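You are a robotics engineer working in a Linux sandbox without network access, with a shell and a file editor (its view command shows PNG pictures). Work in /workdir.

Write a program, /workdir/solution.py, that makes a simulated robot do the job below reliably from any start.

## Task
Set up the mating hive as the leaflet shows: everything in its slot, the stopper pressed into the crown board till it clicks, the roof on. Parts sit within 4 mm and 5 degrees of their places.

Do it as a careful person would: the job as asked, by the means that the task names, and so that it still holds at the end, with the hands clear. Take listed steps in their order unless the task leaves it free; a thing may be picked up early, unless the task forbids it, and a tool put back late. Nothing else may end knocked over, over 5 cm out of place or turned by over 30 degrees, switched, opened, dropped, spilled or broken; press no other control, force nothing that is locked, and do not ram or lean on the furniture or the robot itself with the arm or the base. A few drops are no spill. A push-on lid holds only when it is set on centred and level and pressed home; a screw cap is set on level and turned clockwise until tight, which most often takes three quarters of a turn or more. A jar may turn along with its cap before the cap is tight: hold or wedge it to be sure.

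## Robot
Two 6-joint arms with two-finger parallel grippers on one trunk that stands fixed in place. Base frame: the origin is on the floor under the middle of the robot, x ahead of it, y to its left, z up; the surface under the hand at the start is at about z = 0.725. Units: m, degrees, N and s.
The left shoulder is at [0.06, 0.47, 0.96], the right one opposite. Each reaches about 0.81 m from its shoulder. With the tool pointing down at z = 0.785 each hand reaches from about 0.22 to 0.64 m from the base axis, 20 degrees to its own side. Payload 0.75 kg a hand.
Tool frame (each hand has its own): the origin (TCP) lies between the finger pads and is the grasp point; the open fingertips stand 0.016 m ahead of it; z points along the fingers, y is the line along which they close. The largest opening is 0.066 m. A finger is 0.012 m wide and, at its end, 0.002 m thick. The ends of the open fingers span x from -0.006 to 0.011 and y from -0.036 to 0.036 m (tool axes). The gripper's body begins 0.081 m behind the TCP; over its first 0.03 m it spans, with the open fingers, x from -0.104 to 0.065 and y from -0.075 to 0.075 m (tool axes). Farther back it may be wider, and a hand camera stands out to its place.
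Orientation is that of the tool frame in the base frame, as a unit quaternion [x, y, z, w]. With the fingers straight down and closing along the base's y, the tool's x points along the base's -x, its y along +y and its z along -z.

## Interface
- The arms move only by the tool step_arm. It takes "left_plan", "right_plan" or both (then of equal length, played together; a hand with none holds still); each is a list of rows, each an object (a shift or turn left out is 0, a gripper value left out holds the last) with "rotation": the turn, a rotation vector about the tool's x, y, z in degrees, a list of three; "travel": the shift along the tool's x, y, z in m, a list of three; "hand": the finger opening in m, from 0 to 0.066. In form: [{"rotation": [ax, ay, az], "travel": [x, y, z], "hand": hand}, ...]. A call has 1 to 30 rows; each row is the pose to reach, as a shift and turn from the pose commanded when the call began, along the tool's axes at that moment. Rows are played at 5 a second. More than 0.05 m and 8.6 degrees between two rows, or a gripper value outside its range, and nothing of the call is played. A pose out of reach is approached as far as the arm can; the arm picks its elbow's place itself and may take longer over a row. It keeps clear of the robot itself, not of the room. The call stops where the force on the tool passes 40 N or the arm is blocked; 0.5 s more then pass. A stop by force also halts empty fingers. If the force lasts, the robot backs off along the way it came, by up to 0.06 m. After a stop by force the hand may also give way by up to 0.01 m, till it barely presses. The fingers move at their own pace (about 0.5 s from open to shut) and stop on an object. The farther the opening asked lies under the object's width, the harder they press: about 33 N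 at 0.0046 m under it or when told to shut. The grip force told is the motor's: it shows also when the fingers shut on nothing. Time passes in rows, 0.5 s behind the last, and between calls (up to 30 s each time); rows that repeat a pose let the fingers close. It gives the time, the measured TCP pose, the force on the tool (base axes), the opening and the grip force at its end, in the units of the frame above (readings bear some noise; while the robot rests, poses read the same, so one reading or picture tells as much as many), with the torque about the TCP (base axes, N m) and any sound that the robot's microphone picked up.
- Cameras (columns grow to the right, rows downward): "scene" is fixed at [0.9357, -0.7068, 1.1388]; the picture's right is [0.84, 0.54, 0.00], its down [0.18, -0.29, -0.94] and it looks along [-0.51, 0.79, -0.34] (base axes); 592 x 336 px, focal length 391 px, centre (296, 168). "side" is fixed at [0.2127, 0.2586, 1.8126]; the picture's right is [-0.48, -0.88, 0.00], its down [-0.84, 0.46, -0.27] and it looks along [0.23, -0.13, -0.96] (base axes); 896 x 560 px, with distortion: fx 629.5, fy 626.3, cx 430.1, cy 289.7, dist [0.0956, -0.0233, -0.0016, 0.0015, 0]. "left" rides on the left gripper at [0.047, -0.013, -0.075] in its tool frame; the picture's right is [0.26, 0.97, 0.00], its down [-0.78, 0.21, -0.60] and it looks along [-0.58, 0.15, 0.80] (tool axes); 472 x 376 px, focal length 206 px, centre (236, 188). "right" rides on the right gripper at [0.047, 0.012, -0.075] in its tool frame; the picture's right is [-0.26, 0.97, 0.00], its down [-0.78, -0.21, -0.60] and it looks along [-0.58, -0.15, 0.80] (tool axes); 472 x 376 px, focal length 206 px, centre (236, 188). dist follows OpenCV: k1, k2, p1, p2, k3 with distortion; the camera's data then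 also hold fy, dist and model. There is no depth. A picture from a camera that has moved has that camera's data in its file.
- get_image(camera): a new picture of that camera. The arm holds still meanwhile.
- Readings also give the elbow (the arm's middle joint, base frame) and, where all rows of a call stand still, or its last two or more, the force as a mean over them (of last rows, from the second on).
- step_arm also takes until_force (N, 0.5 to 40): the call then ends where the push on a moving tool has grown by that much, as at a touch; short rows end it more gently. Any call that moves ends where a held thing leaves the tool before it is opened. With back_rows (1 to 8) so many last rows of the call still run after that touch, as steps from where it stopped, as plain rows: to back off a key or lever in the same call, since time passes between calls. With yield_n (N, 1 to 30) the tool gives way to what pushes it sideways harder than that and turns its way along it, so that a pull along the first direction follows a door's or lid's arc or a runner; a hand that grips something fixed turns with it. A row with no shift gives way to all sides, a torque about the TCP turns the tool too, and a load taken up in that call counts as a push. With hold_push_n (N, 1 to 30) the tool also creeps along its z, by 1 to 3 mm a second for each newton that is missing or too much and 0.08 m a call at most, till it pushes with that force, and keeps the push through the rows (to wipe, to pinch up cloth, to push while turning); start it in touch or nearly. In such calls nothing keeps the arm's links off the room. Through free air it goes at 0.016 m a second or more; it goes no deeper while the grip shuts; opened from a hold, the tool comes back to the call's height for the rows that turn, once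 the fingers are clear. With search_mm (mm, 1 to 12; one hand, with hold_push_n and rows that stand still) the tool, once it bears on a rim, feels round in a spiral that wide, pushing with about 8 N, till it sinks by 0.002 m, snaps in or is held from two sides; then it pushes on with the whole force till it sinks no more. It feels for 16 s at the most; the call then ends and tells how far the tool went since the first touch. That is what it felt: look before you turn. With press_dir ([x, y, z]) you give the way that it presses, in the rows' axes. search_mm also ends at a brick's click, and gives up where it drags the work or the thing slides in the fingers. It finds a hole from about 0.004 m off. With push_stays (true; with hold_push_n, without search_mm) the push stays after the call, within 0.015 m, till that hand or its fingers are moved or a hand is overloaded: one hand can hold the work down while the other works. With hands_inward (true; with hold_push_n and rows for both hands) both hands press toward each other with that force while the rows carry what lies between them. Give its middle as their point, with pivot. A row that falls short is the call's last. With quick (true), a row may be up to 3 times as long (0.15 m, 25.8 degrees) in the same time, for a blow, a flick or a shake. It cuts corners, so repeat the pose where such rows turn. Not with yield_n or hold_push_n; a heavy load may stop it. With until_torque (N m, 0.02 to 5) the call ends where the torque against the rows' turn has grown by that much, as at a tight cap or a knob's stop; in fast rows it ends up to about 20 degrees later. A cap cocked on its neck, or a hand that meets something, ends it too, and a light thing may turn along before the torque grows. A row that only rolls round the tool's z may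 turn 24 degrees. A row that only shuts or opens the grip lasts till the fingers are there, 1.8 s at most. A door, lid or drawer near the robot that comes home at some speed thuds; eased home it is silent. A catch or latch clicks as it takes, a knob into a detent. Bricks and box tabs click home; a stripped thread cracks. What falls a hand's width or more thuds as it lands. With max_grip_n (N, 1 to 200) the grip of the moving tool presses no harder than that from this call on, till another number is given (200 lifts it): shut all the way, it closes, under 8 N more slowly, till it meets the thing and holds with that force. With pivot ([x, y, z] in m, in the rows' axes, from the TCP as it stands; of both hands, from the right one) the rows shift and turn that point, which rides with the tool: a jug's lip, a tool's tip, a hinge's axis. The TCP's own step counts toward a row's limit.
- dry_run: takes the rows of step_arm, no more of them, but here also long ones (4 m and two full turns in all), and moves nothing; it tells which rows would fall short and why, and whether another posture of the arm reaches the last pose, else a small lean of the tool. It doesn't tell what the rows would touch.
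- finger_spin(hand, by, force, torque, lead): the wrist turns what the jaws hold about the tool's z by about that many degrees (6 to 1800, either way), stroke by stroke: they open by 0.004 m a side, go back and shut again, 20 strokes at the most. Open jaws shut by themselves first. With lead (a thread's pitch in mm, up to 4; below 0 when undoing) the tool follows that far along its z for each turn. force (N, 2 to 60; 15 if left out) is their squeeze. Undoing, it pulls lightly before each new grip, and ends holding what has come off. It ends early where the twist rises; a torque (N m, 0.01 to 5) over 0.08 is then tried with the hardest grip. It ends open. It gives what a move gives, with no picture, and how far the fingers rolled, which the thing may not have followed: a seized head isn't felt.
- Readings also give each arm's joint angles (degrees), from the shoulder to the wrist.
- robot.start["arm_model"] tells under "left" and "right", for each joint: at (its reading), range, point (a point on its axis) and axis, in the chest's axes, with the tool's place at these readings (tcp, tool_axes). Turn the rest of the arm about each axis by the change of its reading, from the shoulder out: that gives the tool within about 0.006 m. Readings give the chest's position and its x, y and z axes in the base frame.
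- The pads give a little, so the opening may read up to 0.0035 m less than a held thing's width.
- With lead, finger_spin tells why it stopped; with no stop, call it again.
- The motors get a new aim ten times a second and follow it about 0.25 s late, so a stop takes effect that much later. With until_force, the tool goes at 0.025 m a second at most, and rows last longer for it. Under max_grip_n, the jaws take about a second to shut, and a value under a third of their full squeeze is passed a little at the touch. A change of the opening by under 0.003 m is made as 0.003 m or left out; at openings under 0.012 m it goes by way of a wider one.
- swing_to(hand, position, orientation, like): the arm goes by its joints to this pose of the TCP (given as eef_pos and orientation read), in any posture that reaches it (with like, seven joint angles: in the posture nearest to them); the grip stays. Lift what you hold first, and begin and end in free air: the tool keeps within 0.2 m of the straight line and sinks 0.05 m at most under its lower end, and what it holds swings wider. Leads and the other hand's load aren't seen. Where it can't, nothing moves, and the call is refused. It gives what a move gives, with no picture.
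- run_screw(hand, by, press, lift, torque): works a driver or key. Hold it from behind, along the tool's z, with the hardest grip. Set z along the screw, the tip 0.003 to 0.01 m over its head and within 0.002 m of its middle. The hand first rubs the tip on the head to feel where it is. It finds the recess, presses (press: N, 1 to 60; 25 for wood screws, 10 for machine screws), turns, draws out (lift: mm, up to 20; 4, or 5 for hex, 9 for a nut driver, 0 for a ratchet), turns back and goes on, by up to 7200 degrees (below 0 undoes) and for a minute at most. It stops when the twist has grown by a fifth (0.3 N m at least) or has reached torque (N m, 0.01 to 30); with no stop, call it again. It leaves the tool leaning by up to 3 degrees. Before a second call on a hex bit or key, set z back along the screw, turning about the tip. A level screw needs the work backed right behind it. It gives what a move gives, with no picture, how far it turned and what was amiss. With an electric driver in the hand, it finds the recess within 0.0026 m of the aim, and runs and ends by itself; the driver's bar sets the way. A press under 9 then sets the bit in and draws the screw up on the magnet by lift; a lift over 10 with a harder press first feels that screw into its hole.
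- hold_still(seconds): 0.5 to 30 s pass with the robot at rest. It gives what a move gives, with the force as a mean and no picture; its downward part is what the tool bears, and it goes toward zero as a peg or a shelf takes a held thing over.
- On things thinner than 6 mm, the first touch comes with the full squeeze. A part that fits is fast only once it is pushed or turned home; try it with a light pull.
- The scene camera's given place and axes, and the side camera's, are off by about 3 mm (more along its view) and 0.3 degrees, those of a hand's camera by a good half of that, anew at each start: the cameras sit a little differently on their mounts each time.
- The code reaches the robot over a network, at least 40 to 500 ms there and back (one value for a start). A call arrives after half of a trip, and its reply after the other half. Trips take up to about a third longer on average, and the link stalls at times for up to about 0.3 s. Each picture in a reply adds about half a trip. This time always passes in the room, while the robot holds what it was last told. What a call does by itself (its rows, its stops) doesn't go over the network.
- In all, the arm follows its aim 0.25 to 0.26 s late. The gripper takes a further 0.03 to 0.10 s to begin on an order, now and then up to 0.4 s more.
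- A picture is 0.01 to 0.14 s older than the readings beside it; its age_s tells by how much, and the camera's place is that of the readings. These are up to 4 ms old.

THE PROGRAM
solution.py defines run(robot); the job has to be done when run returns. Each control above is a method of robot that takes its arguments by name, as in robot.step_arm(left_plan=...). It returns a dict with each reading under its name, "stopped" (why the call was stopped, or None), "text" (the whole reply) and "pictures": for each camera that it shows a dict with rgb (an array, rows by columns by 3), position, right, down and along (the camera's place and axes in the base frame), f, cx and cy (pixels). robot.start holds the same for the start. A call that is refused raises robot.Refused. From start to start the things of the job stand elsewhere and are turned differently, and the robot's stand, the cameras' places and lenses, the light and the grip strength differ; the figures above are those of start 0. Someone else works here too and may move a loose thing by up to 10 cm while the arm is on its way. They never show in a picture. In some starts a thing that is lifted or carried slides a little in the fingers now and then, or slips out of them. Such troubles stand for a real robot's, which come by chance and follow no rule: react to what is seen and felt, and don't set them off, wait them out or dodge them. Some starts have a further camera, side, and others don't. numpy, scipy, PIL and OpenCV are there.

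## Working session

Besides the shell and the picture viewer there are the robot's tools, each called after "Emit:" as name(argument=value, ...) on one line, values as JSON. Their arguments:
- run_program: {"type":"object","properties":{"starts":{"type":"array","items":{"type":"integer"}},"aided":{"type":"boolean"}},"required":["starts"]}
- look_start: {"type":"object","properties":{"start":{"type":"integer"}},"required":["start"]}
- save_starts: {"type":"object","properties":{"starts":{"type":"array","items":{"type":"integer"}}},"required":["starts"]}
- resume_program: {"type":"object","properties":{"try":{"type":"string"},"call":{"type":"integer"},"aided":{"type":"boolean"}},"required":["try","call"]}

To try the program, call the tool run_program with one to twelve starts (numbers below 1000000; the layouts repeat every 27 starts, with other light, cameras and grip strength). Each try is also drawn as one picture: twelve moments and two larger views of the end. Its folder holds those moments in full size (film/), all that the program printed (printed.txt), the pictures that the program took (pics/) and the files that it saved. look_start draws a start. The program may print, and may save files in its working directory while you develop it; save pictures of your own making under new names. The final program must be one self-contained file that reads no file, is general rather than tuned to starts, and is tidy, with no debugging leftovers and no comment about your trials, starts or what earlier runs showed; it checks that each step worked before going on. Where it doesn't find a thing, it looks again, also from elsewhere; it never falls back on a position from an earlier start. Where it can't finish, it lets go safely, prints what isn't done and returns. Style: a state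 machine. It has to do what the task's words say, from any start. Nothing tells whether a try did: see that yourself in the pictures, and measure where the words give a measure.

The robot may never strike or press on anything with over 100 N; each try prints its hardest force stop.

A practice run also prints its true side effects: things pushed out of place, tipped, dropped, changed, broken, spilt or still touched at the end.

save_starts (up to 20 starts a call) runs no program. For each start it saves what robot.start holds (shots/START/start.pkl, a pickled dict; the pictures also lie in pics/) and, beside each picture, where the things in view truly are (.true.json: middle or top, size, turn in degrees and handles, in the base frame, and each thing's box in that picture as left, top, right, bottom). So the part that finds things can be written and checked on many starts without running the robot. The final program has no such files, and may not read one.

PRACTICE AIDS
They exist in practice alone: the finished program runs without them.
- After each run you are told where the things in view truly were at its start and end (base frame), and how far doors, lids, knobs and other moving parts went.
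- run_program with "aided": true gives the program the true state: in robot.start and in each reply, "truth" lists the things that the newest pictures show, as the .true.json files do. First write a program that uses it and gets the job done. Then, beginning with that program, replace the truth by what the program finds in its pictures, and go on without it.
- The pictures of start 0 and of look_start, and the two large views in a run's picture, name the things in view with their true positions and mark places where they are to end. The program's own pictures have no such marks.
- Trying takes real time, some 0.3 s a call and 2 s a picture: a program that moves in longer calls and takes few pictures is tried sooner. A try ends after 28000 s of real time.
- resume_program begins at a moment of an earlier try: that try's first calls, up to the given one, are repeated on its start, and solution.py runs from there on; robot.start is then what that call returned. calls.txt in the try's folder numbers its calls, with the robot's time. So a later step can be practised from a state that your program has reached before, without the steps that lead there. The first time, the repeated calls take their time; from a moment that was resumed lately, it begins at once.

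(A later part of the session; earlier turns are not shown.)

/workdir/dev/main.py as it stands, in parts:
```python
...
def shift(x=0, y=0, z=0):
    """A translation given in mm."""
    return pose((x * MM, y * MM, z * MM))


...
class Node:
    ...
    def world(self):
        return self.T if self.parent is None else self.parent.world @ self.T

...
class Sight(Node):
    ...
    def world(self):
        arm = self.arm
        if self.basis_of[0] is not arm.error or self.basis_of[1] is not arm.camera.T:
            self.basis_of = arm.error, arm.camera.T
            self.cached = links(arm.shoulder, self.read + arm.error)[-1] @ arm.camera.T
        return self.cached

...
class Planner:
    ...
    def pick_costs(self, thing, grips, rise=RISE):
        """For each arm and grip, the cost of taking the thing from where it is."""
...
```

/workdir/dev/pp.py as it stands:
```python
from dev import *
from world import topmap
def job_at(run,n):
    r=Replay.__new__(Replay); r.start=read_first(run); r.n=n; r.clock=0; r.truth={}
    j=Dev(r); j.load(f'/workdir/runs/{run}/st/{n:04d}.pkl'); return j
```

Emit:
run_program(starts=[2001,2002,2003,2004,2005,2006,2007,2008,2009,2010,2011,2012])

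```text
start 2001: the program ran to its end; ended at 883 s after 508 calls; force stops 0; side effects: none; picture: runs/059_start2001/film.png
truly, at the start (base frame, m): mating hive middle [0.402, 0.096, 0.784], turned -3.0 degrees; fondant feeder middle [0.363, -0.045, 0.773], turned -100.0 degrees; comb frame middle [0.497, -0.077, 0.781], turned -76.0 degrees; comb frame middle [0.507, -0.119, 0.781], turned -76.0 degrees; comb frame middle [0.518, -0.162, 0.781], turned -76.0 degrees; comb frame middle [0.529, -0.205, 0.781], turned -76.0 degrees; queen excluder middle [0.538, -0.243, 0.786], turned -76.0 degrees; entrance slide middle [0.326, -0.215, 0.755], turned 87.0 degrees; crown board middle [0.541, 0.426, 0.736], turned -120.0 degrees; hive roof middle [0.333, 0.417, 0.758], turned -89.0 degrees; stopper middle [0.559, -0.34, 0.736], turned -19.0 degrees; slide holder middle [0.337, -0.243, 0.741], turned 11.0 degrees; frame holder middle [0.517, -0.158, 0.738], turned -76.0 degrees
truly, at the end (base frame, m): mating hive middle [0.403, 0.079, 0.784], turned -36.0 degrees; fondant feeder middle [0.474, 0.041, 0.785], turned -36.0 degrees; comb frame middle [0.397, 0.097, 0.793], turned -36.0 degrees; comb frame middle [0.426, 0.076, 0.793], turned -36.0 degrees; comb frame middle [0.37, 0.117, 0.793], turned -35.0 degrees; comb frame middle [0.341, 0.137, 0.793], turned -36.0 degrees; queen excluder middle [0.446, 0.06, 0.786], turned -36.0 degrees; entrance slide middle [0.331, 0.048, 0.765], turned -36.0 degrees; crown board middle [0.409, 0.087, 0.848], turned 144.0 degrees; hive roof middle [0.409, 0.088, 0.862], turned 144.0 degrees; stopper middle [0.409, 0.087, 0.848], turned -48.0 degrees; slide holder middle [0.337, -0.242,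 0.741], turned 11.0 degrees
Sliding the hive within reach
Taking the entrance slide
Passing it to the other hand
Taking the queen excluder
Taking the fondant feeder
Taking the comb frame 1
Taking the comb frame 2
Taking the comb frame 3
Taking the comb frame 4
Taking the crown board
Taking the stopper
Taking the hive roof
The hive is set up

start 2002: the program ran to its end; ended at 1102 s after 601 calls; force stops 0; side effects: none; picture: runs/059_start2002/film.png
truly, at the start (base frame, m): mating hive middle [0.39, 0.046, 0.784], turned -74.0 degrees; fondant feeder middle [0.261, -0.139, 0.773], turned -81.0 degrees; comb frame middle [0.468, -0.153, 0.781], turned -102.0 degrees; comb frame middle [0.459, -0.196, 0.781], turned -102.0 degrees; comb frame middle [0.449, -0.239, 0.781], turned -102.0 degrees; comb frame middle [0.44, -0.282, 0.781], turned -102.0 degrees; queen excluder middle [0.431, -0.321, 0.786], turned -102.0 degrees; entrance slide middle [0.236, -0.269, 0.734], turned 172.0 degrees; crown board middle [0.551, 0.346, 0.736], turned -61.0 degrees; hive roof middle [0.32, 0.356, 0.758], turned 84.0 degrees; stopper middle [0.428, -0.425, 0.736], turned 171.0 degrees; frame holder middle [0.45, -0.234, 0.738], turned -102.0 degrees; slide holder middle [0.268, -0.293, 0.741], turned -22.0 degrees; leaflet middle [0.681, -0.043, 0.858], turned -87.0 degrees
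truly, at the end (base frame, m): mating hive middle [0.348, -0.014, 0.784], turned -179.0 degrees; fondant feeder middle [0.268, -0.027, 0.785], turned 1.0 degrees; comb frame middle [0.364, -0.025, 0.793], turned -179.0 degrees; comb frame middle [0.329, -0.025, 0.793], turned -179.0 degrees; comb frame middle [0.399, -0.025, 0.793], turned -179.0 degrees; comb frame middle [0.434, -0.024, 0.793], turned 1.0 degrees; queen excluder middle [0.302, -0.026, 0.786], turned -179.0 degrees; entrance slide middle [0.386, 0.054, 0.765], turned -179.0 degrees; crown board middle [0.348, -0.025, 0.848], turned -179.0 degrees; hive roof middle [0.349, -0.026, 0.862], turned 1.0 degrees; stopper middle [0.348, -0.025, 0.848], turned 110.0 degrees; slide holder middle [0.268, -0.293, 0.741], turned -22.0 degrees; frame holder middle [0.45, -0.234, 0.738], turned -102.0 degrees
Sliding the hive within reach
Taking the entrance slide
Laying it where it is easier to take
Taking the entrance slide
Passing it to the other hand
Taking the queen excluder
Taking the fondant feeder
Taking the comb frame 1
Taking the comb frame 2
Trouble: the right arm was stopped (stopped in row 16 (right hand): the held thing left the tool; the commanded pose is now the measured one)
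Taking the comb frame 2
Passing it to the other hand
Trouble: the right arm was stopped (stopped in row 5 (right hand): the held thing left the tool; the commanded pose is now the measured one)
Taking the comb frame 2
Taking the comb frame 3
Taking the comb frame 4
Taking the crown board
Taking the stopper
Taking the hive roof
The hive is set up

start 2003: the program ran to its end; ended at 1368 s after 678 calls; force stops 0; side effects: none; picture: runs/059_start2003/film.png
truly, at the start (base frame, m): mating hive middle [0.501, 0.044, 0.784], turned -90.0 degrees; fondant feeder middle [0.431, -0.129, 0.773], turned -94.0 degrees; comb frame middle [0.579, -0.156, 0.781], turned -94.0 degrees; comb frame middle [0.575, -0.2, 0.781], turned -94.0 degrees; comb frame middle [0.572, -0.244, 0.781], turned -94.0 degrees; comb frame middle [0.569, -0.288, 0.781], turned -94.0 degrees; queen excluder middle [0.566, -0.328, 0.786], turned -94.0 degrees; entrance slide middle [0.617, -0.029, 0.73], turned -148.0 degrees; crown board middle [0.617, 0.419, 0.736], turned -80.0 degrees; hive roof middle [0.399, 0.332, 0.758], turned -95.0 degrees; stopper middle [0.455, -0.366, 0.736], turned -75.0 degrees; slide holder middle [0.41, -0.25, 0.741], turned 0.0 degrees; frame holder middle [0.573, -0.24, 0.738], turned -94.0 degrees
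truly, at the end (base frame, m): mating hive middle [0.37, 0.041, 0.784], turned -93.0 degrees; fondant feeder middle [0.378, -0.039, 0.785], turned -93.0 degrees; comb frame middle [0.382, 0.056, 0.793], turned -92.0 degrees; comb frame middle [0.381, 0.02, 0.793], turned -93.0 degrees; comb frame middle [0.383, 0.09, 0.793], turned -92.0 degrees; comb frame middle [0.384, 0.126, 0.793], turned 87.0 degrees; queen excluder middle [0.38, -0.005, 0.786], turned -93.0 degrees; entrance slide middle [0.304, 0.083, 0.765], turned -93.0 degrees; crown board middle [0.38, 0.041, 0.848], turned 87.0 degrees; hive roof middle [0.381, 0.04, 0.862], turned 88.0 degrees; stopper middle [0.38, 0.041, 0.848], turned 72.0 degrees; slide holder middle [0.41, -0.25, 0.741], turned 0.0 degrees
Sliding the hive within reach
Trouble: no way to take the entrance slide
Trouble: no way to take the entrance slide
Trouble: no way to take the entrance slide
Sliding the hive within reach
Trouble: not where it was: mating hive
Sliding the hive within reach
Sliding the hive within reach
Pushing the entrance slide to where it is easier to take
Taking the entrance slide
Laying it where it is easier to take
Taking the entrance slide
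Passing it to the other hand
Taking the queen excluder
Taking the fondant feeder
Taking the comb frame 1
Taking the comb frame 2
Taking the comb frame 3
Passing it to the other hand
Taking the comb frame 4
Passing it to the other hand
Taking the crown board
Taking the stopper
Taking the hive roof
The hive is set up

start 2004: the program ran to its end; ended at 898 s after 512 calls; force stops 0; side effects: none; picture: runs/059_start2004/film.png
truly, at the start (base frame, m): mating hive middle [0.354, 0.055, 0.784], turned 28.0 degrees; fondant feeder middle [0.248, -0.155, 0.773], turned -87.0 degrees; comb frame middle [0.477, -0.127, 0.781], turned -93.0 degrees; comb frame middle [0.475, -0.171, 0.781], turned -93.0 degrees; comb frame middle [0.473, -0.215, 0.781], turned -93.0 degrees; comb frame middle [0.471, -0.259, 0.781], turned -93.0 degrees; queen excluder middle [0.469, -0.299, 0.786], turned -93.0 degrees; entrance slide middle [0.268, -0.355, 0.73], turned 151.0 degrees; crown board middle [0.524, 0.316, 0.736], turned -90.0 degrees; hive roof middle [0.308, 0.359, 0.758], turned -80.0 degrees; stopper middle [0.524, -0.397, 0.736], turned 123.0 degrees; slide holder middle [0.31, -0.25, 0.741], turned 0.0 degrees; frame holder middle [0.473, -0.21, 0.738], turned -93.0 degrees; leaflet middle [0.724, 0.049, 0.858], turned -93.0 degrees
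truly, at the end (base frame, m): mating hive middle [0.326, 0.002, 0.784], turned 129.0 degrees; fondant feeder middle [0.268, 0.058, 0.785], turned -51.0 degrees; comb frame middle [0.327, -0.016, 0.793], turned 129.0 degrees; comb frame middle [0.305, 0.012, 0.793], turned 129.0 degrees; comb frame middle [0.349, -0.043, 0.793], turned 129.0 degrees; comb frame middle [0.371, -0.07, 0.793], turned 129.0 degrees; queen excluder middle [0.289, 0.032, 0.786], turned -51.0 degrees; entrance slide middle [0.404, 0.013, 0.765], turned 129.0 degrees; crown board middle [0.318, -0.004, 0.848], turned -51.0 degrees; hive roof middle [0.318, -0.004, 0.862], turned -51.0 degrees; stopper middle [0.318, -0.004, 0.848], turned 153.0 degrees; slide holder middle [0.31, -0.25, 0.741], turned 0.0 degrees; frame holder middle [0.473, -0.21, 0.738], turned -93.0 degrees
Sliding the hive within reach
Taking the entrance slide
Passing it to the other hand
Taking the queen excluder
Taking the fondant feeder
Taking the comb frame 1
Taking the comb frame 2
Taking the comb frame 3
Taking the comb frame 4
Taking the crown board
Taking the stopper
Taking the hive roof
The hive is set up

start 2005: the program ran to its end; ended at 934 s after 552 calls; force stops 0; side effects: none; picture: runs/059_start2005/film.png
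truly, at the start (base frame, m): mating hive middle [0.401, 0.02, 0.784], turned 174.0 degrees; fondant feeder middle [0.278, -0.131, 0.773], turned -116.0 degrees; comb frame middle [0.441, -0.148, 0.781], turned -76.0 degrees; comb frame middle [0.451, -0.191, 0.781], turned -76.0 degrees; comb frame middle [0.462, -0.234, 0.781], turned -76.0 degrees; comb frame middle [0.473, -0.276, 0.781], turned -76.0 degrees; queen excluder middle [0.482, -0.315, 0.786], turned -76.0 degrees; entrance slide middle [0.392, -0.393, 0.73], turned 13.0 degrees; crown board middle [0.502, 0.337, 0.736], turned -86.0 degrees; hive roof middle [0.336, 0.306, 0.758], turned -90.0 degrees; stopper middle [0.632, -0.207, 0.736], turned -119.0 degrees; slide holder middle [0.31, -0.25, 0.741], turned 0.0 degrees; frame holder middle [0.461, -0.229, 0.738], turned -76.0 degrees; leaflet middle [0.712, 0.114, 0.858], turned -83.0 degrees
truly, at the end (base frame, m): mating hive middle [0.402, 0.02, 0.784], turned 174.0 degrees; fondant feeder middle [0.322, 0.017, 0.785], turned -6.0 degrees; comb frame middle [0.416, 0.008, 0.793], turned -6.0 degrees; comb frame middle [0.381, 0.012, 0.793], turned -6.0 degrees; comb frame middle [0.451, 0.004, 0.793], turned 174.0 degrees; comb frame middle [0.485, -0.001, 0.793], turned 174.0 degrees; queen excluder middle [0.356, 0.014, 0.786], turned 174.0 degrees; entrance slide middle [0.448, 0.083, 0.765], turned 174.0 degrees; crown board middle [0.401, 0.009, 0.848], turned -6.0 degrees; hive roof middle [0.401, 0.011, 0.862], turned -6.0 degrees; stopper middle [0.401, 0.009, 0.848], turned -21.0 degrees; slide holder middle [0.31, -0.25, 0.741], turned 0.0 degrees; frame holder middle [0.461, -0.229, 0.738], turned -76.0 degrees
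Taking the entrance slide
Passing it to the other hand
Taking the queen excluder
Taking the fondant feeder
Taking the comb frame 1
Taking the comb frame 2
Taking the comb frame 3
Trouble: the right arm was stopped (stopped in row 6 (right hand): the held thing left the tool; the commanded pose is now the measured one)
Taking the comb frame 3
Taking the comb frame 4
Taking the crown board
Trouble: not where it was: crown board
Taking the crown board
Taking the stopper
Taking the hive roof
The hive is set up

start 2006: the program ran to its end; ended at 998 s after 544 calls; force stops 0; side effects: none; picture: runs/059_start2006/film.png
truly, at the start (base frame, m): mating hive middle [0.374, 0.144, 0.784], turned -161.0 degrees; fondant feeder middle [0.265, -0.043, 0.773], turned -74.0 degrees; comb frame middle [0.435, -0.038, 0.781], turned -94.0 degrees; comb frame middle [0.432, -0.082, 0.781], turned -94.0 degrees; comb frame middle [0.429, -0.126, 0.781], turned -94.0 degrees; comb frame middle [0.426, -0.17, 0.781], turned -94.0 degrees; queen excluder middle [0.424, -0.21, 0.786], turned -94.0 degrees; entrance slide middle [0.258, -0.318, 0.73], turned -104.0 degrees; crown board middle [0.459, 0.429, 0.736], turned 82.0 degrees; hive roof middle [0.281, 0.457, 0.758], turned -84.0 degrees; stopper middle [0.421, -0.33, 0.736], turned 58.0 degrees; frame holder middle [0.43, -0.121, 0.738], turned -94.0 degrees; slide holder middle [0.31, -0.15, 0.741], turned 0.0 degrees; leaflet middle [0.725, 0.115, 0.858], turned -76.0 degrees
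truly, at the end (base frame, m): mating hive middle [0.359, 0.121, 0.784], turned 158.0 degrees; fondant feeder middle [0.281, 0.142, 0.785], turned -22.0 degrees; comb frame middle [0.37, 0.106, 0.793], turned -22.0 degrees; comb frame middle [0.337, 0.119, 0.793], turned -22.0 degrees; comb frame middle [0.401, 0.093, 0.793], turned -22.0 degrees; comb frame middle [0.433, 0.079, 0.793], turned 158.0 degrees; queen excluder middle [0.312, 0.128, 0.786], turned -22.0 degrees; entrance slide middle [0.422, 0.169, 0.765], turned 158.0 degrees; crown board middle [0.354, 0.111, 0.848], turned -22.0 degrees; hive roof middle [0.355, 0.111, 0.862], turned -22.0 degrees; stopper middle [0.354, 0.111, 0.848], turned -5.0 degrees; slide holder middle [0.31, -0.15, 0.741], turned 0.0 degrees
Sliding the hive within reach
Taking the entrance slide
Passing it to the other hand
Taking the queen excluder
Taking the fondant feeder
Taking the comb frame 1
Taking the comb frame 2
Taking the comb frame 3
Taking the comb frame 4
Taking the crown board
Taking the stopper
Taking the hive roof
The hive is set up

start 2007: the program ran to its end; ended at 1276 s after 669 calls; force stops 0; side effects: none; picture: runs/059_start2007/film.png
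truly, at the start (base frame, m): mating hive middle [0.47, 0.098, 0.784], turned -89.0 degrees; fondant feeder middle [0.382, -0.081, 0.773], turned 68.0 degrees; comb frame middle [0.555, -0.129, 0.781], turned -87.0 degrees; comb frame middle [0.557, -0.173, 0.781], turned -87.0 degrees; comb frame middle [0.559, -0.216, 0.781], turned -87.0 degrees; comb frame middle [0.561, -0.26, 0.781], turned -87.0 degrees; queen excluder middle [0.562, -0.3, 0.786], turned -87.0 degrees; entrance slide middle [0.35, 0.061, 0.73], turned 42.0 degrees; crown board middle [0.561, 0.456, 0.736], turned 89.0 degrees; hive roof middle [0.354, 0.393, 0.758], turned -88.0 degrees; stopper middle [0.309, -0.317, 0.736], turned -58.0 degrees; slide holder middle [0.36, -0.2, 0.741], turned 0.0 degrees
truly, at the end (base frame, m): mating hive middle [0.491, 0.068, 0.784], turned -57.0 degrees; fondant feeder middle [0.544, 0.008, 0.785], turned 123.0 degrees; comb frame middle [0.493, 0.088, 0.793], turned -58.0 degrees; comb frame middle [0.512, 0.057, 0.793], turned -57.0 degrees; comb frame middle [0.475, 0.116, 0.793], turned -57.0 degrees; comb frame middle [0.454, 0.145, 0.793], turned 123.0 degrees; queen excluder middle [0.524, 0.036, 0.786], turned -57.0 degrees; entrance slide middle [0.413, 0.065, 0.765], turned -57.0 degrees; crown board middle [0.5, 0.075, 0.848], turned -57.0 degrees; hive roof middle [0.5, 0.074, 0.862], turned 122.0 degrees; stopper middle [0.5, 0.075, 0.848], turned 57.0 degrees; slide holder middle [0.36, -0.2, 0.741], turned 0.0 degrees
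Sliding the hive within reach
Taking the entrance slide
Passing it to the other hand
Taking the queen excluder
Taking the fondant feeder
Taking the comb frame 1
Taking the comb frame 2
Taking the comb frame 3
Taking the comb frame 4
Passing it to the other hand
Taking the crown board
Trouble: not where it was: hive roof
Taking the crown board
Taking the stopper
Taking the hive roof
The hive is set up

start 2008: the program ran to its end; ended at 1352 s after 634 calls; force stops 2, the hardest at 40 N; side effects: none; picture: runs/059_start2008/film.png
truly, at the start (base frame, m): mating hive middle [0.378, 0.063, 0.784], turned 86.0 degrees; fondant feeder middle [0.313, -0.149, 0.773], turned -84.0 degrees; comb frame middle [0.499, -0.15, 0.781], turned -84.0 degrees; comb frame middle [0.504, -0.194, 0.781], turned -84.0 degrees; comb frame middle [0.509, -0.237, 0.781], turned -84.0 degrees; comb frame middle [0.513, -0.281, 0.781], turned -84.0 degrees; queen excluder middle [0.518, -0.321, 0.786], turned -84.0 degrees; entrance slide middle [0.582, -0.059, 0.73], turned -115.0 degrees; crown board middle [0.56, 0.361, 0.736], turned -98.0 degrees; hive roof middle [0.354, 0.367, 0.758], turned -73.0 degrees; stopper middle [0.644, -0.315, 0.736], turned 108.0 degrees; slide holder middle [0.36, -0.25, 0.741], turned 0.0 degrees; frame holder middle [0.508, -0.233, 0.738], turned -84.0 degrees; leaflet middle [0.743, -0.013, 0.858], turned -88.0 degrees
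truly, at the end (base frame, m): mating hive middle [0.345, 0.094, 0.784], turned -5.0 degrees; fondant feeder middle [0.425, 0.097, 0.785], turned -5.0 degrees; comb frame middle [0.331, 0.107, 0.793], turned -5.0 degrees; comb frame middle [0.367, 0.104, 0.793], turned -5.0 degrees; comb frame middle [0.296, 0.11, 0.793], turned -5.0 degrees; comb frame middle [0.262, 0.112, 0.793], turned -5.0 degrees; queen excluder middle [0.393, 0.1, 0.786], turned -5.0 degrees; entrance slide middle [0.3, 0.03, 0.765], turned -5.0 degrees; crown board middle [0.346, 0.105, 0.848], turned -5.0 degrees; hive roof middle [0.346, 0.104, 0.862], turned -5.0 degrees; stopper middle [0.346, 0.105, 0.848], turned 77.0 degrees; slide holder middle [0.36, -0.25, 0.741], turned 0.0 degrees; frame holder middle [0.508, -0.233, 0.738], turned -84.0 degrees
Sliding the hive within reach
Taking the entrance slide
Laying it where it is easier to take
Taking the entrance slide
Passing it to the other hand
Taking the queen excluder
Taking the fondant feeder
Trouble: the left arm was stopped (stopped in row 7 (left hand): the force on the tool passed its limit at 40 N (the readings are from after the stop); the commanded pose is now the measured one)
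Trouble: the left arm was stopped (stopped in row 6 (left hand): the force on the tool passed its limit at 40 N (the readings are from after the stop); the commanded pose is now the measured one)
Taking the comb frame 1
Taking the comb frame 2
Taking the comb frame 3
Taking the comb frame 4
Taking the crown board
Taking the stopper
Trouble: not where it was: stopper
Taking the stopper
Taking the hive roof
The hive is set up

start 2009: the program ran to its end; ended at 1115 s after 610 calls; force stops 0; side effects: none; picture: runs/059_start2009/film.png
truly, at the start (base frame, m): mating hive middle [0.448, 0.038, 0.784], turned -107.0 degrees; fondant feeder middle [0.363, -0.374, 0.773], turned 156.0 degrees; comb frame middle [0.539, -0.181, 0.781], turned -84.0 degrees; comb frame middle [0.543, -0.225, 0.781], turned -84.0 degrees; comb frame middle [0.548, -0.269, 0.781], turned -84.0 degrees; comb frame middle [0.552, -0.312, 0.781], turned -84.0 degrees; queen excluder middle [0.556, -0.352, 0.786], turned -84.0 degrees; entrance slide middle [0.635, -0.033, 0.73], turned -70.0 degrees; crown board middle [0.604, 0.334, 0.736], turned 101.0 degrees; hive roof middle [0.415, 0.323, 0.758], turned -95.0 degrees; stopper middle [0.329, -0.191, 0.736], turned 101.0 degrees; slide holder middle [0.41, -0.25, 0.741], turned 0.0 degrees; frame holder middle [0.547, -0.264, 0.738], turned -84.0 degrees
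truly, at the end (base frame, m): mating hive middle [0.379, -0.027, 0.784], turned -82.0 degrees; fondant feeder middle [0.402, -0.104, 0.785], turned -82.0 degrees; comb frame middle [0.389, -0.01, 0.793], turned -83.0 degrees; comb frame middle [0.393, -0.046, 0.793], turned -82.0 degrees; comb frame middle [0.384, 0.024, 0.793], turned -82.0 degrees; comb frame middle [0.378, 0.058, 0.793], turned -82.0 degrees; queen excluder middle [0.396, -0.071, 0.786], turned -82.0 degrees; entrance slide middle [0.307, 0.004, 0.765], turned -82.0 degrees; crown board middle [0.39, -0.025, 0.848], turned 98.0 degrees; hive roof middle [0.388, -0.023, 0.862], turned -82.0 degrees; stopper middle [0.39, -0.025, 0.848], turned 82.0 degrees; slide holder middle [0.41, -0.25, 0.741], turned 0.0 degrees; frame holder middle [0.547, -0.264, 0.738], turned -84.0 degrees
Sliding the hive within reach
Taking the entrance slide
Laying it where it is easier to take
Taking the entrance slide
Laying it where it is easier to take
Taking the entrance slide
Passing it to the other hand
Taking the queen excluder
Taking the fondant feeder
Taking the comb frame 1
Taking the comb frame 2
Taking the comb frame 3
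Taking the comb frame 4
Taking the crown board
Taking the stopper
Taking the hive roof
Trouble: not where it was: hive roof
Taking the hive roof
The hive is set up

start 2010: the program ran to its end; ended at 1005 s after 557 calls; force stops 1, the hardest at 40 N; side effects: none; picture: runs/059_start2010/film.png
truly, at the start (base frame, m): mating hive middle [0.531, 0.07, 0.784], turned 8.0 degrees; fondant feeder middle [0.385, -0.108, 0.773], turned -101.0 degrees; comb frame middle [0.537, -0.113, 0.781], turned -77.0 degrees; comb frame middle [0.547, -0.156, 0.781], turned -77.0 degrees; comb frame middle [0.557, -0.199, 0.781], turned -77.0 degrees; comb frame middle [0.566, -0.241, 0.781], turned -77.0 degrees; queen excluder middle [0.575, -0.28, 0.786], turned -77.0 degrees; entrance slide middle [0.409, -0.374, 0.73], turned -124.0 degrees; crown board middle [0.585, 0.376, 0.736], turned -93.0 degrees; hive roof middle [0.402, 0.403, 0.758], turned 85.0 degrees; stopper middle [0.412, -0.315, 0.736], turned -140.0 degrees; slide holder middle [0.41, -0.2, 0.741], turned 0.0 degrees; frame holder middle [0.556, -0.194, 0.738], turned -77.0 degrees
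truly, at the end (base frame, m): mating hive middle [0.418, 0.073, 0.784], turned -36.0 degrees; fondant feeder middle [0.488, 0.035, 0.785], turned -36.0 degrees; comb frame middle [0.412, 0.092, 0.793], turned -35.0 degrees; comb frame middle [0.441, 0.07, 0.793], turned -36.0 degrees; comb frame middle [0.384, 0.111, 0.793], turned -36.0 degrees; comb frame middle [0.355, 0.131, 0.793], turned -35.0 degrees; queen excluder middle [0.461, 0.056, 0.786], turned -36.0 degrees; entrance slide middle [0.346, 0.041, 0.765], turned -36.0 degrees; crown board middle [0.424, 0.083, 0.848], turned -36.0 degrees; hive roof middle [0.424, 0.082, 0.862], turned 144.0 degrees; stopper middle [0.424, 0.083, 0.848], turned 130.0 degrees; slide holder middle [0.41, -0.2, 0.741], turned 0.0 degrees
Sliding the hive within reach
Taking the entrance slide
Passing it to the other hand
Taking the queen excluder
Taking the fondant feeder
Trouble: the left arm was stopped (stopped in row 10 (left hand): the force on the tool passed its limit at 40 N (the readings are from after the stop); the commanded pose is now the measured one)
Taking the comb frame 1
Taking the comb frame 2
Taking the comb frame 3
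Taking the comb frame 4
Taking the crown board
Taking the stopper
Taking the hive roof
The hive is set up

start 2011: the program ran to its end; ended at 1169 s after 557 calls; force stops 0; side effects: none; picture: runs/059_start2011/film.png
truly, at the start (base frame, m): mating hive middle [0.356, 0.075, 0.784], turned -93.0 degrees; fondant feeder middle [0.403, -0.394, 0.773], turned -62.0 degrees; comb frame middle [0.47, -0.102, 0.781], turned -90.0 degrees; comb frame middle [0.47, -0.146, 0.781], turned -90.0 degrees; comb frame middle [0.47, -0.19, 0.781], turned -90.0 degrees; comb frame middle [0.469, -0.234, 0.781], turned -90.0 degrees; queen excluder middle [0.469, -0.274, 0.786], turned -90.0 degrees; entrance slide middle [0.264, -0.214, 0.73], turned 179.0 degrees; crown board middle [0.511, 0.344, 0.736], turned 85.0 degrees; hive roof middle [0.308, 0.407, 0.758], turned 75.0 degrees; stopper middle [0.572, -0.131, 0.736], turned 23.0 degrees; slide holder middle [0.22, -0.167, 0.741], turned 0.0 degrees; frame holder middle [0.47, -0.185, 0.738], turned -90.0 degrees; leaflet middle [0.726, -0.016, 0.858], turned -92.0 degrees
truly, at the end (base frame, m): mating hive middle [0.339, 0.016, 0.784], turned -170.0 degrees; fondant feeder middle [0.262, -0.009, 0.785], turned -170.0 degrees; comb frame middle [0.355, 0.007, 0.793], turned 10.0 degrees; comb frame middle [0.39, 0.014, 0.793], turned -170.0 degrees; comb frame middle [0.424, 0.02, 0.793], turned 10.0 degrees; queen excluder middle [0.295, -0.003, 0.786], turned -170.0 degrees; entrance slide middle [0.368, 0.089, 0.765], turned -170.0 degrees; crown board middle [0.341, 0.005, 0.848], turned 10.0 degrees; hive roof middle [0.34, 0.007, 0.862], turned 10.0 degrees; stopper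 middle [0.341, 0.005, 0.848], turned 140.0 degrees; frame holder middle [0.47, -0.185, 0.738], turned -90.0 degrees; slide holder middle [0.22, -0.167, 0.741], turned 0.0 degrees
Sliding the hive within reach
Taking the entrance slide
Passing it to the other hand
Taking the queen excluder
Taking the fondant feeder
Taking the comb frame 1
Taking the comb frame 2
Taking the comb frame 3
Taking the comb frame 4
Taking the crown board
Taking the stopper
Taking the hive roof
The hive is set up

start 2012: the program ran to its end; ended at 1237 s after 504 calls; force stops 0; side effects: none; picture: runs/059_start2012/film.png
truly, at the start (base frame, m): mating hive middle [0.471, -0.036, 0.784], turned -88.0 degrees; fondant feeder middle [0.311, -0.113, 0.773], turned 150.0 degrees; comb frame middle [0.559, -0.246, 0.781], turned -92.0 degrees; comb frame middle [0.558, -0.29, 0.781], turned -92.0 degrees; comb frame middle [0.557, -0.334, 0.781], turned -92.0 degrees; comb frame middle [0.556, -0.378, 0.781], turned -92.0 degrees; queen excluder middle [0.555, -0.418, 0.786], turned -92.0 degrees; entrance slide middle [0.302, -0.327, 0.746], turned -32.0 degrees; crown board middle [0.646, 0.278, 0.736], turned 60.0 degrees; hive roof middle [0.358, 0.273, 0.758], turned -84.0 degrees; stopper middle [0.401, -0.425, 0.736], turned 124.0 degrees; slide holder middle [0.29, -0.28, 0.741], turned 33.0 degrees; frame holder middle [0.557, -0.329, 0.738], turned -92.0 degrees
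truly, at the end (base frame, m): mating hive middle [0.423, -0.033, 0.784], turned -79.0 degrees; fondant feeder middle [0.45, -0.109, 0.785], turned 101.0 degrees; comb frame middle [0.432, -0.017, 0.793], turned -79.0 degrees; comb frame middle [0.439, -0.05, 0.793], turned -79.0 degrees; comb frame middle [0.424, 0.018, 0.793], turned -79.0 degrees; comb frame middle [0.419, 0.052, 0.793], turned -79.0 degrees; queen excluder middle [0.444, -0.076, 0.786], turned -79.0 degrees; entrance slide middle [0.35, -0.008, 0.765], turned -79.0 degrees; crown board middle [0.646, 0.278, 0.736], turned 60.0 degrees; hive roof middle [0.358, 0.273, 0.758], turned -84.0 degrees; stopper middle [0.401, -0.425, 0.736], turned 124.0 degrees; slide holder middle [0.29, -0.28, 0.741], turned 33.0 degrees; frame holder middle [0.557, -0.329, 0.738], turned -92.0 degrees
Sliding the hive within reach
Taking the entrance slide
Passing it to the other hand
Taking the queen excluder
Taking the fondant feeder
Taking the comb frame 1
Taking the comb frame 2
Taking the comb frame 3
Taking the comb frame 4
Trouble: the right arm was stopped (stopped in row 6 (right hand): the held thing left the tool; the commanded pose is now the measured one)
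Trouble: no way to take the comb frame 4
Trouble: no way to take the comb frame 4
Trouble: no way to take the comb frame 4
Trouble: no way to take the comb frame 4
Trouble: no way to take the comb frame 4
Trouble: no way to take the comb frame 4
Trouble: no way to take the comb frame 4
Trouble: no way to take the comb frame 4
Trouble: no way to take the comb frame 4
Trouble: no way to take the comb frame 4
Trouble: no way to take the comb frame 4
Trouble: no way to take the comb frame 4
Trouble: no way to take the comb frame 4
Trouble: no way to take the comb frame 4
Trouble: no way to take the comb frame 4
Not done: comb frame 4, crown board, stopper, hive roof
```

View /workdir/runs/059_start2012/film.png

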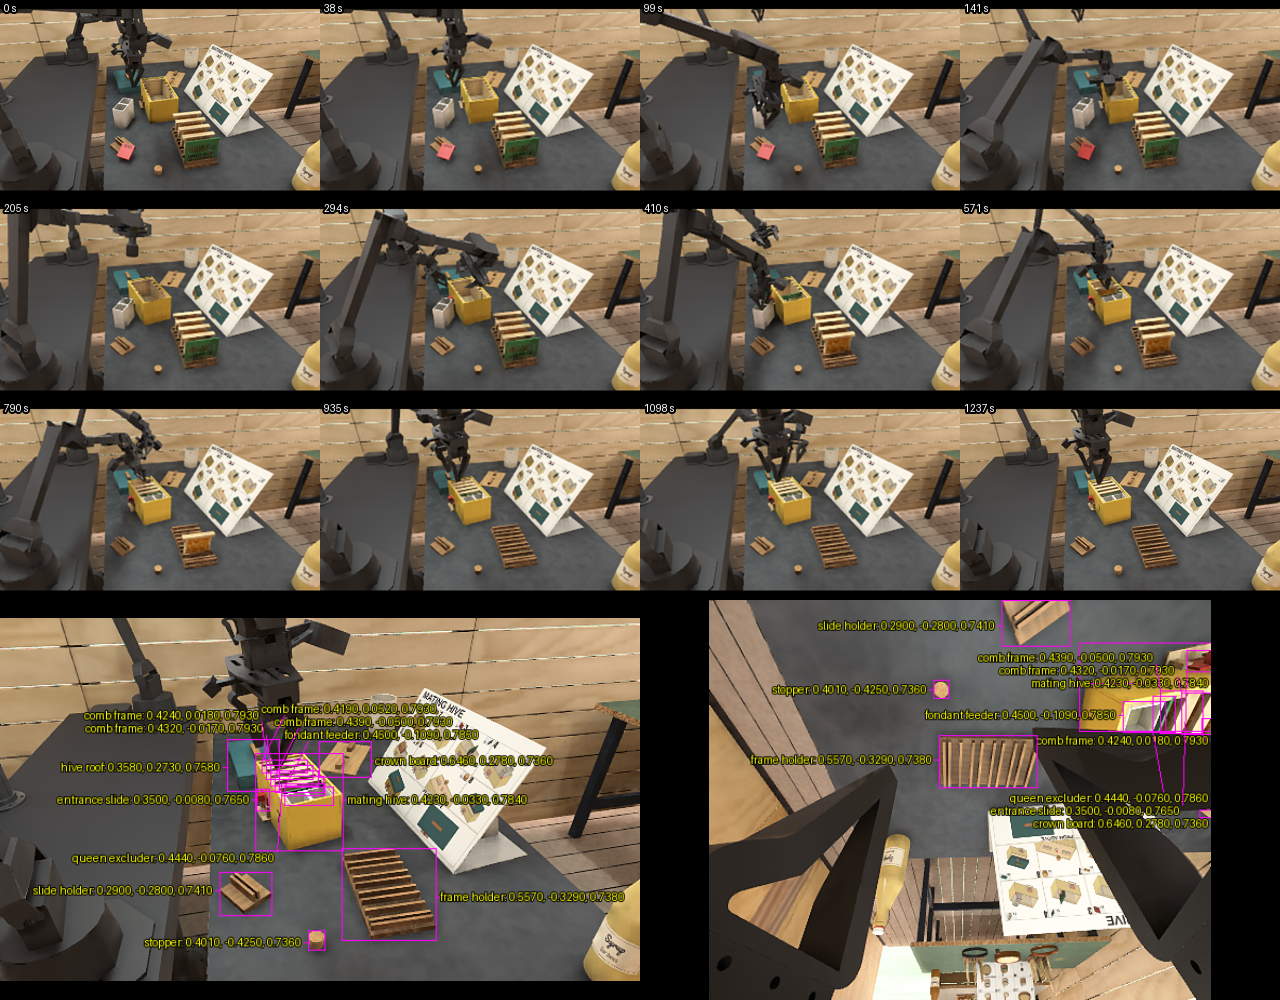

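```bash
cd /workdir/runs/059_start2012; ls; ls pics | wc -l; ls pics | tail -8; grep -n "left the tool" calls.txt | cut -c1-300; tail -3 calls.txt | cut -c1-200; cd /workdir/dev; python fin.py 059
```

```text
calls.txt
film
film.png
pics
printed.txt
solution.py
324
548_right.json
548_right.png
551_left.json
551_left.png
553_left.json
553_left.png
557_right.json
557_right.png
502 1227.3 s step_arm
503 1227.7 s get_image
504 1236.4 s step_arm
```

```bash
cd /workdir/dev; cat dt.sh st.sh; sed -n '/def load/,$p' dev.py; grep -n "def fallen" -A22 src/d_search.py
```

```text
#!/bin/bash
# dt.sh RUN CALL 'make args'
echo "import sys; sys.path.insert(0,'/workdir/dev')
import dev, drop
from dev import *
drop.make($3)
def run(robot): dev.run(robot,('$1',$2))" > /workdir/solution.py
#!/bin/bash
# st.sh 'storm args' [RUN CALL]
if [ -n "$2" ]; then R="('$(basename /workdir/runs/$2*)',$3)"; else R=None; fi
echo "import sys; sys.path.insert(0,'/workdir/dev')
import dev, drop
drop.storm($1)
def run(robot): dev.run(robot,$R)" > /workdir/solution.py
    def load(s,path):
        d=pickle.load(open(path,'rb')) if isinstance(path,str) else path; N=s.belief.nodes
        for n,(p,st,more) in zip(N,d['nodes']):
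            n.parent=None if p is None else N[p]; n.__dict__.update(more); n.nudge(st,np.zeros(6))
        s.belief.cov=d['cov']; s.stations=d['stations']; g=d.get('ground'); s.planner.ground=FIELD if g is None or np.array_equal(g,FIELD) else np.array([g.min(0),g.max(0)]); s.planner.searching=False
        for t in s.things: t.seen=t.seen or t.known
class Surveyor(Dev):
    def survey(s):
        s.look_round(SURVEY); s.say('ALL',vs_truth(s,s.known()),[a.error for a in s.arms]); s.dump()
def survey(robot):
    out=sys.stdout; sys.stdout=open('log.txt','w'); Surveyor(Logged(robot)).run(); sys.stdout.close(); sys.stdout=out
def run(robot,resume=None):
    out=sys.stdout; sys.stdout=open('log.txt','w',buffering=1)
    try: run_(robot,resume)
    finally: sys.stdout.close(); sys.stdout=out
    L=open('log.txt').read().split('\n'); c=Counter(re.sub(r'[0-9.]{3,}','',l)[:70] for l in L if l.startswith(('Trouble','Not done','The hive is','Traceback')))
    print('; '.join('%s x%d'%kv for kv in c.items()),'|',L[-2][:160])
def run_(robot,resume=None):
    t0=time.time()
    if resume:
        class R:
            start=dict(robot.start,**{k:v for k,v in read_first(resume[0]).items() if k not in('truth',)})
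            def __getattr__(s,n): return getattr(robot,n)
        r=Logged(R()); job=Dev(r); job.load(f'/workdir/runs/{resume[0]}/st/{resume[1]:04d}.pkl'); r.n=resume[1]
    else: r=Logged(robot); job=Dev(r)
    try: job.run()
    except Exception: traceback.print_exc(file=sys.stdout)
    job.say('END placed',[short(p) for p in job.parts if p.placed],'real %.0fs'%(time.time()-t0))
def full(run): return os.path.basename(sorted(glob.glob(f'/workdir/runs/{run}*'))[0])
def resumed(run):
    m=re.search(r"\('(\w+)',(\d+)\)",open(f'/workdir/runs/{run}/solution.py').read()); return m and (m[1],int(m[2]))
if __name__=='__main__':
    os.system('rm -rf /tmp/rp'); os.makedirs('/tmp/rp'); os.chdir('/tmp/rp'); name=full(sys.argv[1]); r=Replay(name); job=Dev(r); R=resumed(name)
    if R: job.load(f'/workdir/runs/{R[0]}/st/{R[1]:04d}.pkl'); r.n=R[1]
    job.run()
115:    def fallen(self, T, draws=30000):
116-        """The likeliest poses after a fall from the given one, on top of whatever was below."""
117-        rng, middle = self.rng, apply(T, self.middle)
118-        heights = TABLE + rng.random(draws) * np.clip(middle[2] - TABLE, 0, 0.14)
119-        places = np.c_[middle[:2] + rng.normal(size=(draws, 2)) * 0.045, heights]
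120-        turns = Rotation.from_rotvec(rng.normal(size=(draws, 3)) * rng.choice((0.1, 0.4, 1.5), (draws, 1))).as_matrix()
121-        return self.climb(places, turns @ T[:3, :3], True, 3)
122-
123-    def climb(self, places, turns, tumbled, count):
124-        rng = self.rng
125-        keep = scattered(places, self.score(self.stand(places, turns)), 40, 10)
126-        places, turns = places[keep], turns[keep]
127-        free = np.array([1, 1, tumbled, tumbled, tumbled, 1])
128-        for k, size in enumerate((1, 1, 0.5, 0.5, 0.25, 0.12) + (0.7, 0.5, 0.35, 0.25, 0.25, 0.12) * 2 * tumbled):
129-            steps = rng.normal(size=(len(places), 30, 6)) * free * size * (0.014, 0.014, 0.008, 0.4, 0.4, 0.4)
130-            steps[:, 0] = 0
131-            near = (places[:, None] + steps[..., :3]).reshape(-1, 3)
132-            near = np.clip(near, *np.c_[self.field(), (TABLE, np.inf)])
133-            turned = Rotation.from_rotvec(steps[..., 3:].reshape(-1, 3)).as_matrix() @ np.repeat(turns, 30, 0)
134-            scores = self.score(self.stand(near, turned)).reshape(-1, 30)
135-            keep = scores.argmax(1) + 30 * np.arange(len(places))
136-            keep = keep[np.argsort(-scores.max(1))[:max(70 - 6 * k, 14)]]
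137-            places, turns, scores = near[keep], turned[keep], scores.flat[keep]
```

```bash
cd /workdir/dev; cat drop.py; cd ../runs/059_start2012; sed -n 405,445p calls.txt | tr '\n' ';'; echo; grep -h "left the tool" ../05[0-7]*/log.txt | grep -c "^   \["; for d in ../05[0-7]*; do grep -B3 "^   \[.*left the tool" $d/log.txt | cut -c1-130 | sed "s|^|$(basename $d) |" | tail -4 | head -3 | tail -2; done
```

```text
"""Practice: lets the held part fall at a chosen place, then lets the job recover it."""
import dev
from dev import *
def make(where,tilt=35,axis=(0,1,0),spin=0,times=1):
    class X(Dev):
        drops=0; first=None
        def choose(s):
            if s.first and s.first.placed: return None
            return super().choose()
        def seat(s):
            arm,part=s.arm,s.part; s.first=s.first or part
            if s.drops>=times: return super().seat()
            s.drops+=1; W=part.world
            at=where(s) if callable(where) else np.array(where)
            Rs=[rz(a)@pose(R=W[:3,:3])@turn(axis,k*tilt) for a in ([spin] if spin else range(0,360,20)) for k in(1,-1)]
            for R in Rs: R[:3,3]=at-apply(R,part.shape.middle)
            for R in sorted(Rs,key=lambda R:-leeway(arm.shoulder,R@inv(part.T))):
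                if s.go(arm,R@inv(part.T),must=False): break
            arm.grip(WIDE); s.photo(arm); arm.glide(shift(z=40)@arm.T); arm.grip(0); part.T=inv(arm.T)@R
            s.say('DROPPED',[(u['centre'],u['yaw'],u['tilt']) for u in s.robot.truth if part.name.startswith(u['name']) and np.linalg.norm(u['centre']-at)<.2])
            raise Trouble('dropped')
    dev.Dev=X
def storm(seed,names,places=(0,.5,1,1),stop=False):
    """Drops each named part once, somewhere on its way."""
    rng=np.random.default_rng(seed); B=dev.Dev
    class X(B):
        done=set(); origin={}
        def pick(s):
            s.origin.setdefault(s.part,s.part.centre()); return super().pick()
        def choose(s):
            if stop and all(p.placed for p in s.parts if short(p) in names): return None
            return super().choose()
        def seat(s):
            arm,part=s.arm,s.part
            if part in s.done or short(part) not in names: return super().seat()
            s.done.add(part); G=s.site(part)@part.stops[0]@s.goal; room=s.planner.room(part)
            for _ in range(40):
                f=rng.choice(places); at=s.origin[part]*(1-f)+f*apply(G,part.shape.middle)+rng.normal(size=3)*.025
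                R=turn(rng.normal(size=3),rng.uniform(10,40))@pose(R=(G if f>.7 else part.world)[:3,:3]); at[2]=TABLE; R[:3,3]=at-apply(R,part.shape.middle)
                while (part.shape.solid.moved(R)+gripper(WIDE).moved(R@inv(part.T))).gaps(EYE,room)[0]<.035 and R[2,3]<1.2: R[2,3]+=.005
                R[2,3]+=rng.uniform(0,.03)
                if leeway(arm.shoulder,R@inv(part.T))>5 and s.go(arm,R@inv(part.T),must=False): break
            arm.grip(WIDE); s.photo(arm); arm.glide(arm.T@shift(z=-40)); arm.grip(0); part.T=inv(arm.T)@R; s.photo(arm)
            s.say('DROPPED',part.name,f,at,[(u['centre'],u['yaw'],u['tilt']) for u in s.robot.truth if part.name.startswith(u['name']) and all(np.linalg.norm(u['centre']-t.centre())>.017 for t in s.parts if t.shape is part.shape and t is not part)])
            raise Trouble('dropped')
    dev.Dev=X
405 827.3 s step_arm;406 831.2 s step_arm;407 831.5 s get_image;408 832.0 s get_image;409 835.8 s step_arm;410 838.0 s step_arm;411 839.8 s step_arm;412 841.4 s step_arm;413 843.5 s step_arm;414 846.1 s step_arm;415 848.1 s step_arm;416 849.2 s swing_to;417 852.3 s step_arm;418 852.6 s get_image;419 857.0 s step_arm;420 857.3 s get_image;421 866.4 s step_arm;422 866.8 s get_image;423 873.3 s step_arm;424 875.8 s step_arm;425 876.1 s get_image;426 885.3 s step_arm;427 890.5 s step_arm;428 890.9 s get_image;429 907.0 s step_arm;430 907.3 s get_image;431 914.1 s step_arm;432 918.1 s step_arm;433 918.4 s get_image;434 935.1 s step_arm;435 935.5 s get_image;436 940.6 s step_arm;437 945.9 s step_arm;438 946.2 s get_image;439 959.8 s step_arm;440 960.1 s get_image;441 965.6 s step_arm;442 969.7 s step_arm;443 970.0 s get_image;444 984.9 s step_arm;445 985.2 s get_image;
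19
050_start121  215   465s    lower True [-0.2  0.3  1.4] miss 0.7 F [1.  0.5 2.2]
050_start121  216   466s    width 17.0
051_start47  338   735s    width 17.2
051_start47  341   741s match r fr2 0.36/95  0.1s fr2[-0.  1.  3.] y+0 t2/1
051_start50  277   544s    lower True [0.4 0.1 0.1] miss 0.4 F [0.5, 0.0, 2.2]
051_start50  278   546s    width 17.1
052_start1002  544   969s    width 19.5
052_start1002  547   972s match l roof 0.62/126  0.1s roof[ 4. -2. -0.] y-0 t0/0
052_start1003  286   715s    lower True [0.5 0.5 0.2] miss 0.8 F [-0.3, -1.0, 1.5]
052_start1003  287   717s    width 17.3
052_start1007  252   530s    lower True [0.  0.8 0.2] miss 0.9 F [-2.8, -5.1, 0.4]
052_start1007  253   532s    width 17.1
052_start1009  296   700s    lower True [-0.6  0.4  1.3] miss 0.9 F [-2.7, -2.6, 0.9]
052_start1009  297   701s    width 17.2
053_start1014  144   327s    lower True [-0.2 -0.5 -0.4] miss 0.8 F [-2.1, -4.2, -1.3]
053_start1014  146   327s match rl exclud 0.57/102 hive 0.67/794 | off [ 0.1  0.9 95.3] [ 0.2 -0.2  0.1]  0.6s exclud[-6.  2.  1.] y+0 t0/1 hive
053_start1017  291   618s    lower True [0.8 0.1 0. ] miss 0.9 F [0.9, 0.2, 0.9]
053_start1017  292   620s    width 17.3
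053_start1019  417   754s    width 17.3
053_start1019  420   757s match l board 0.72/153  0.2s board[ 2. -0. -0.] y-0 t0/0
054_start1024  137   330s    lower True [ 0.2 -0.5  0. ] miss 0.8 F [5.9, 8.8, 1.3]
054_start1024  139   330s match rl exclud 0.60/139 hive 0.68/957 | off [-0.3  0.3 96.8] [ 0. -0.  0.]  0.6s exclud[-1.  1. -0.] y+1 t0/0 hive[-1
054_start1025  789  1837s    lower True [-0.   0.2 -0.2] miss 0.3 F [5.3, -2.7, -2.5]
054_start1025  790  1838s    width 19.6
055_start1025  800  1782s    width 19.6
055_start1025 Not done: hive roof
056_start1025  643  1412s match l roof 0.62/123  0.1s roof[ 9. -2. -1.] y-0 t0/0
056_start1025 Laying it where it is easier to take
057_start1030   68   228s    lower True [0.2 0.6 0.8] miss 0.7 F [0.5, 0.7, 1.5]
057_start1030   69   229s    width 51.5
057_start1036  232   590s    width 7.7
057_start1036  235   594s match l feeder 0.64/126  0.1s feeder[ 7. -3.  0.] y-0 t0/0
```

```bash
cd /workdir/dev; cat > q4.py <<'E'
from pp import *
for run in ('057_start1040','057_start1037','057_start1043'):
    for f in sorted(os.listdir(f'/workdir/runs/{run}/st')):
        j=job_at(run,int(f[:4])); done=[p for p in j.parts if p.placed]
        if not done: continue
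        p=done[-1]; T,par=p.T,p.parent; out=[]
        for dz in (0,5,15):
            p.parent,p.T=None,shift(z=dz)@par.world@T
            out.append(j.planner.pick_costs(p,p.grips).min()); 
        print(run,f,p.name,np.array(out))
E
python q4.py
```

```text
057_start1040 0116.pkl entrance slide [0.18 0.18 0.18]
057_start1040 0167.pkl queen excluder [0. 0. 0.]
057_start1040 0226.pkl fondant feeder [0. 0. 0.]
057_start1040 0279.pkl comb frame 1 [0. 0. 0.]
057_start1040 0336.pkl comb frame 2 [2.11 1.54 0.36]
057_start1040 0389.pkl comb frame 3 [2.3  0.97 0.32]
057_start1040 0444.pkl comb frame 4 [inf inf inf]
057_start1040 0475.pkl crown board [0. 0. 0.]
057_start1040 0485.pkl crown board [0. 0. 0.]
057_start1040 0522.pkl stopper [0. 0. 0.]
057_start1040 0564.pkl hive roof [0.   0.   0.09]
057_start1037 0126.pkl entrance slide [0.18 0.18 0.18]
057_start1037 0174.pkl queen excluder [0. 0. 0.]
057_start1037 0230.pkl fondant feeder [0. 0. 0.]
057_start1037 0279.pkl comb frame 1 [0.05 0.05 0.05]
057_start1037 0319.pkl comb frame 2 [1.83 1.54 0.25]
057_start1037 0376.pkl comb frame 3 [1.54 0.92 0.06]
057_start1037 0427.pkl comb frame 4 [ inf  inf 2.25]
057_start1037 0461.pkl crown board [0. 0. 0.]
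057_start1037 0506.pkl stopper [0.11 0.11 0.11]
057_start1037 0541.pkl hive roof [0.13 0.13 0.13]
057_start1043 0139.pkl entrance slide [0.18 0.18 0.18]
057_start1043 0179.pkl queen excluder [0. 0. 0.]
057_start1043 0230.pkl fondant feeder [0. 0. 0.]
057_start1043 0274.pkl comb frame 1 [0. 0. 0.]
057_start1043 0325.pkl comb frame 2 [2.11 1.5  0.36]
057_start1043 0370.pkl comb frame 3 [1.76 0.71 0.16]
057_start1043 0427.pkl comb frame 4 [inf inf inf]
057_start1043 0465.pkl crown board [0. 0. 0.]
057_start1043 0509.pkl stopper [0. 0. 0.]
057_start1043 0551.pkl hive roof [0. 0. 0.]
```

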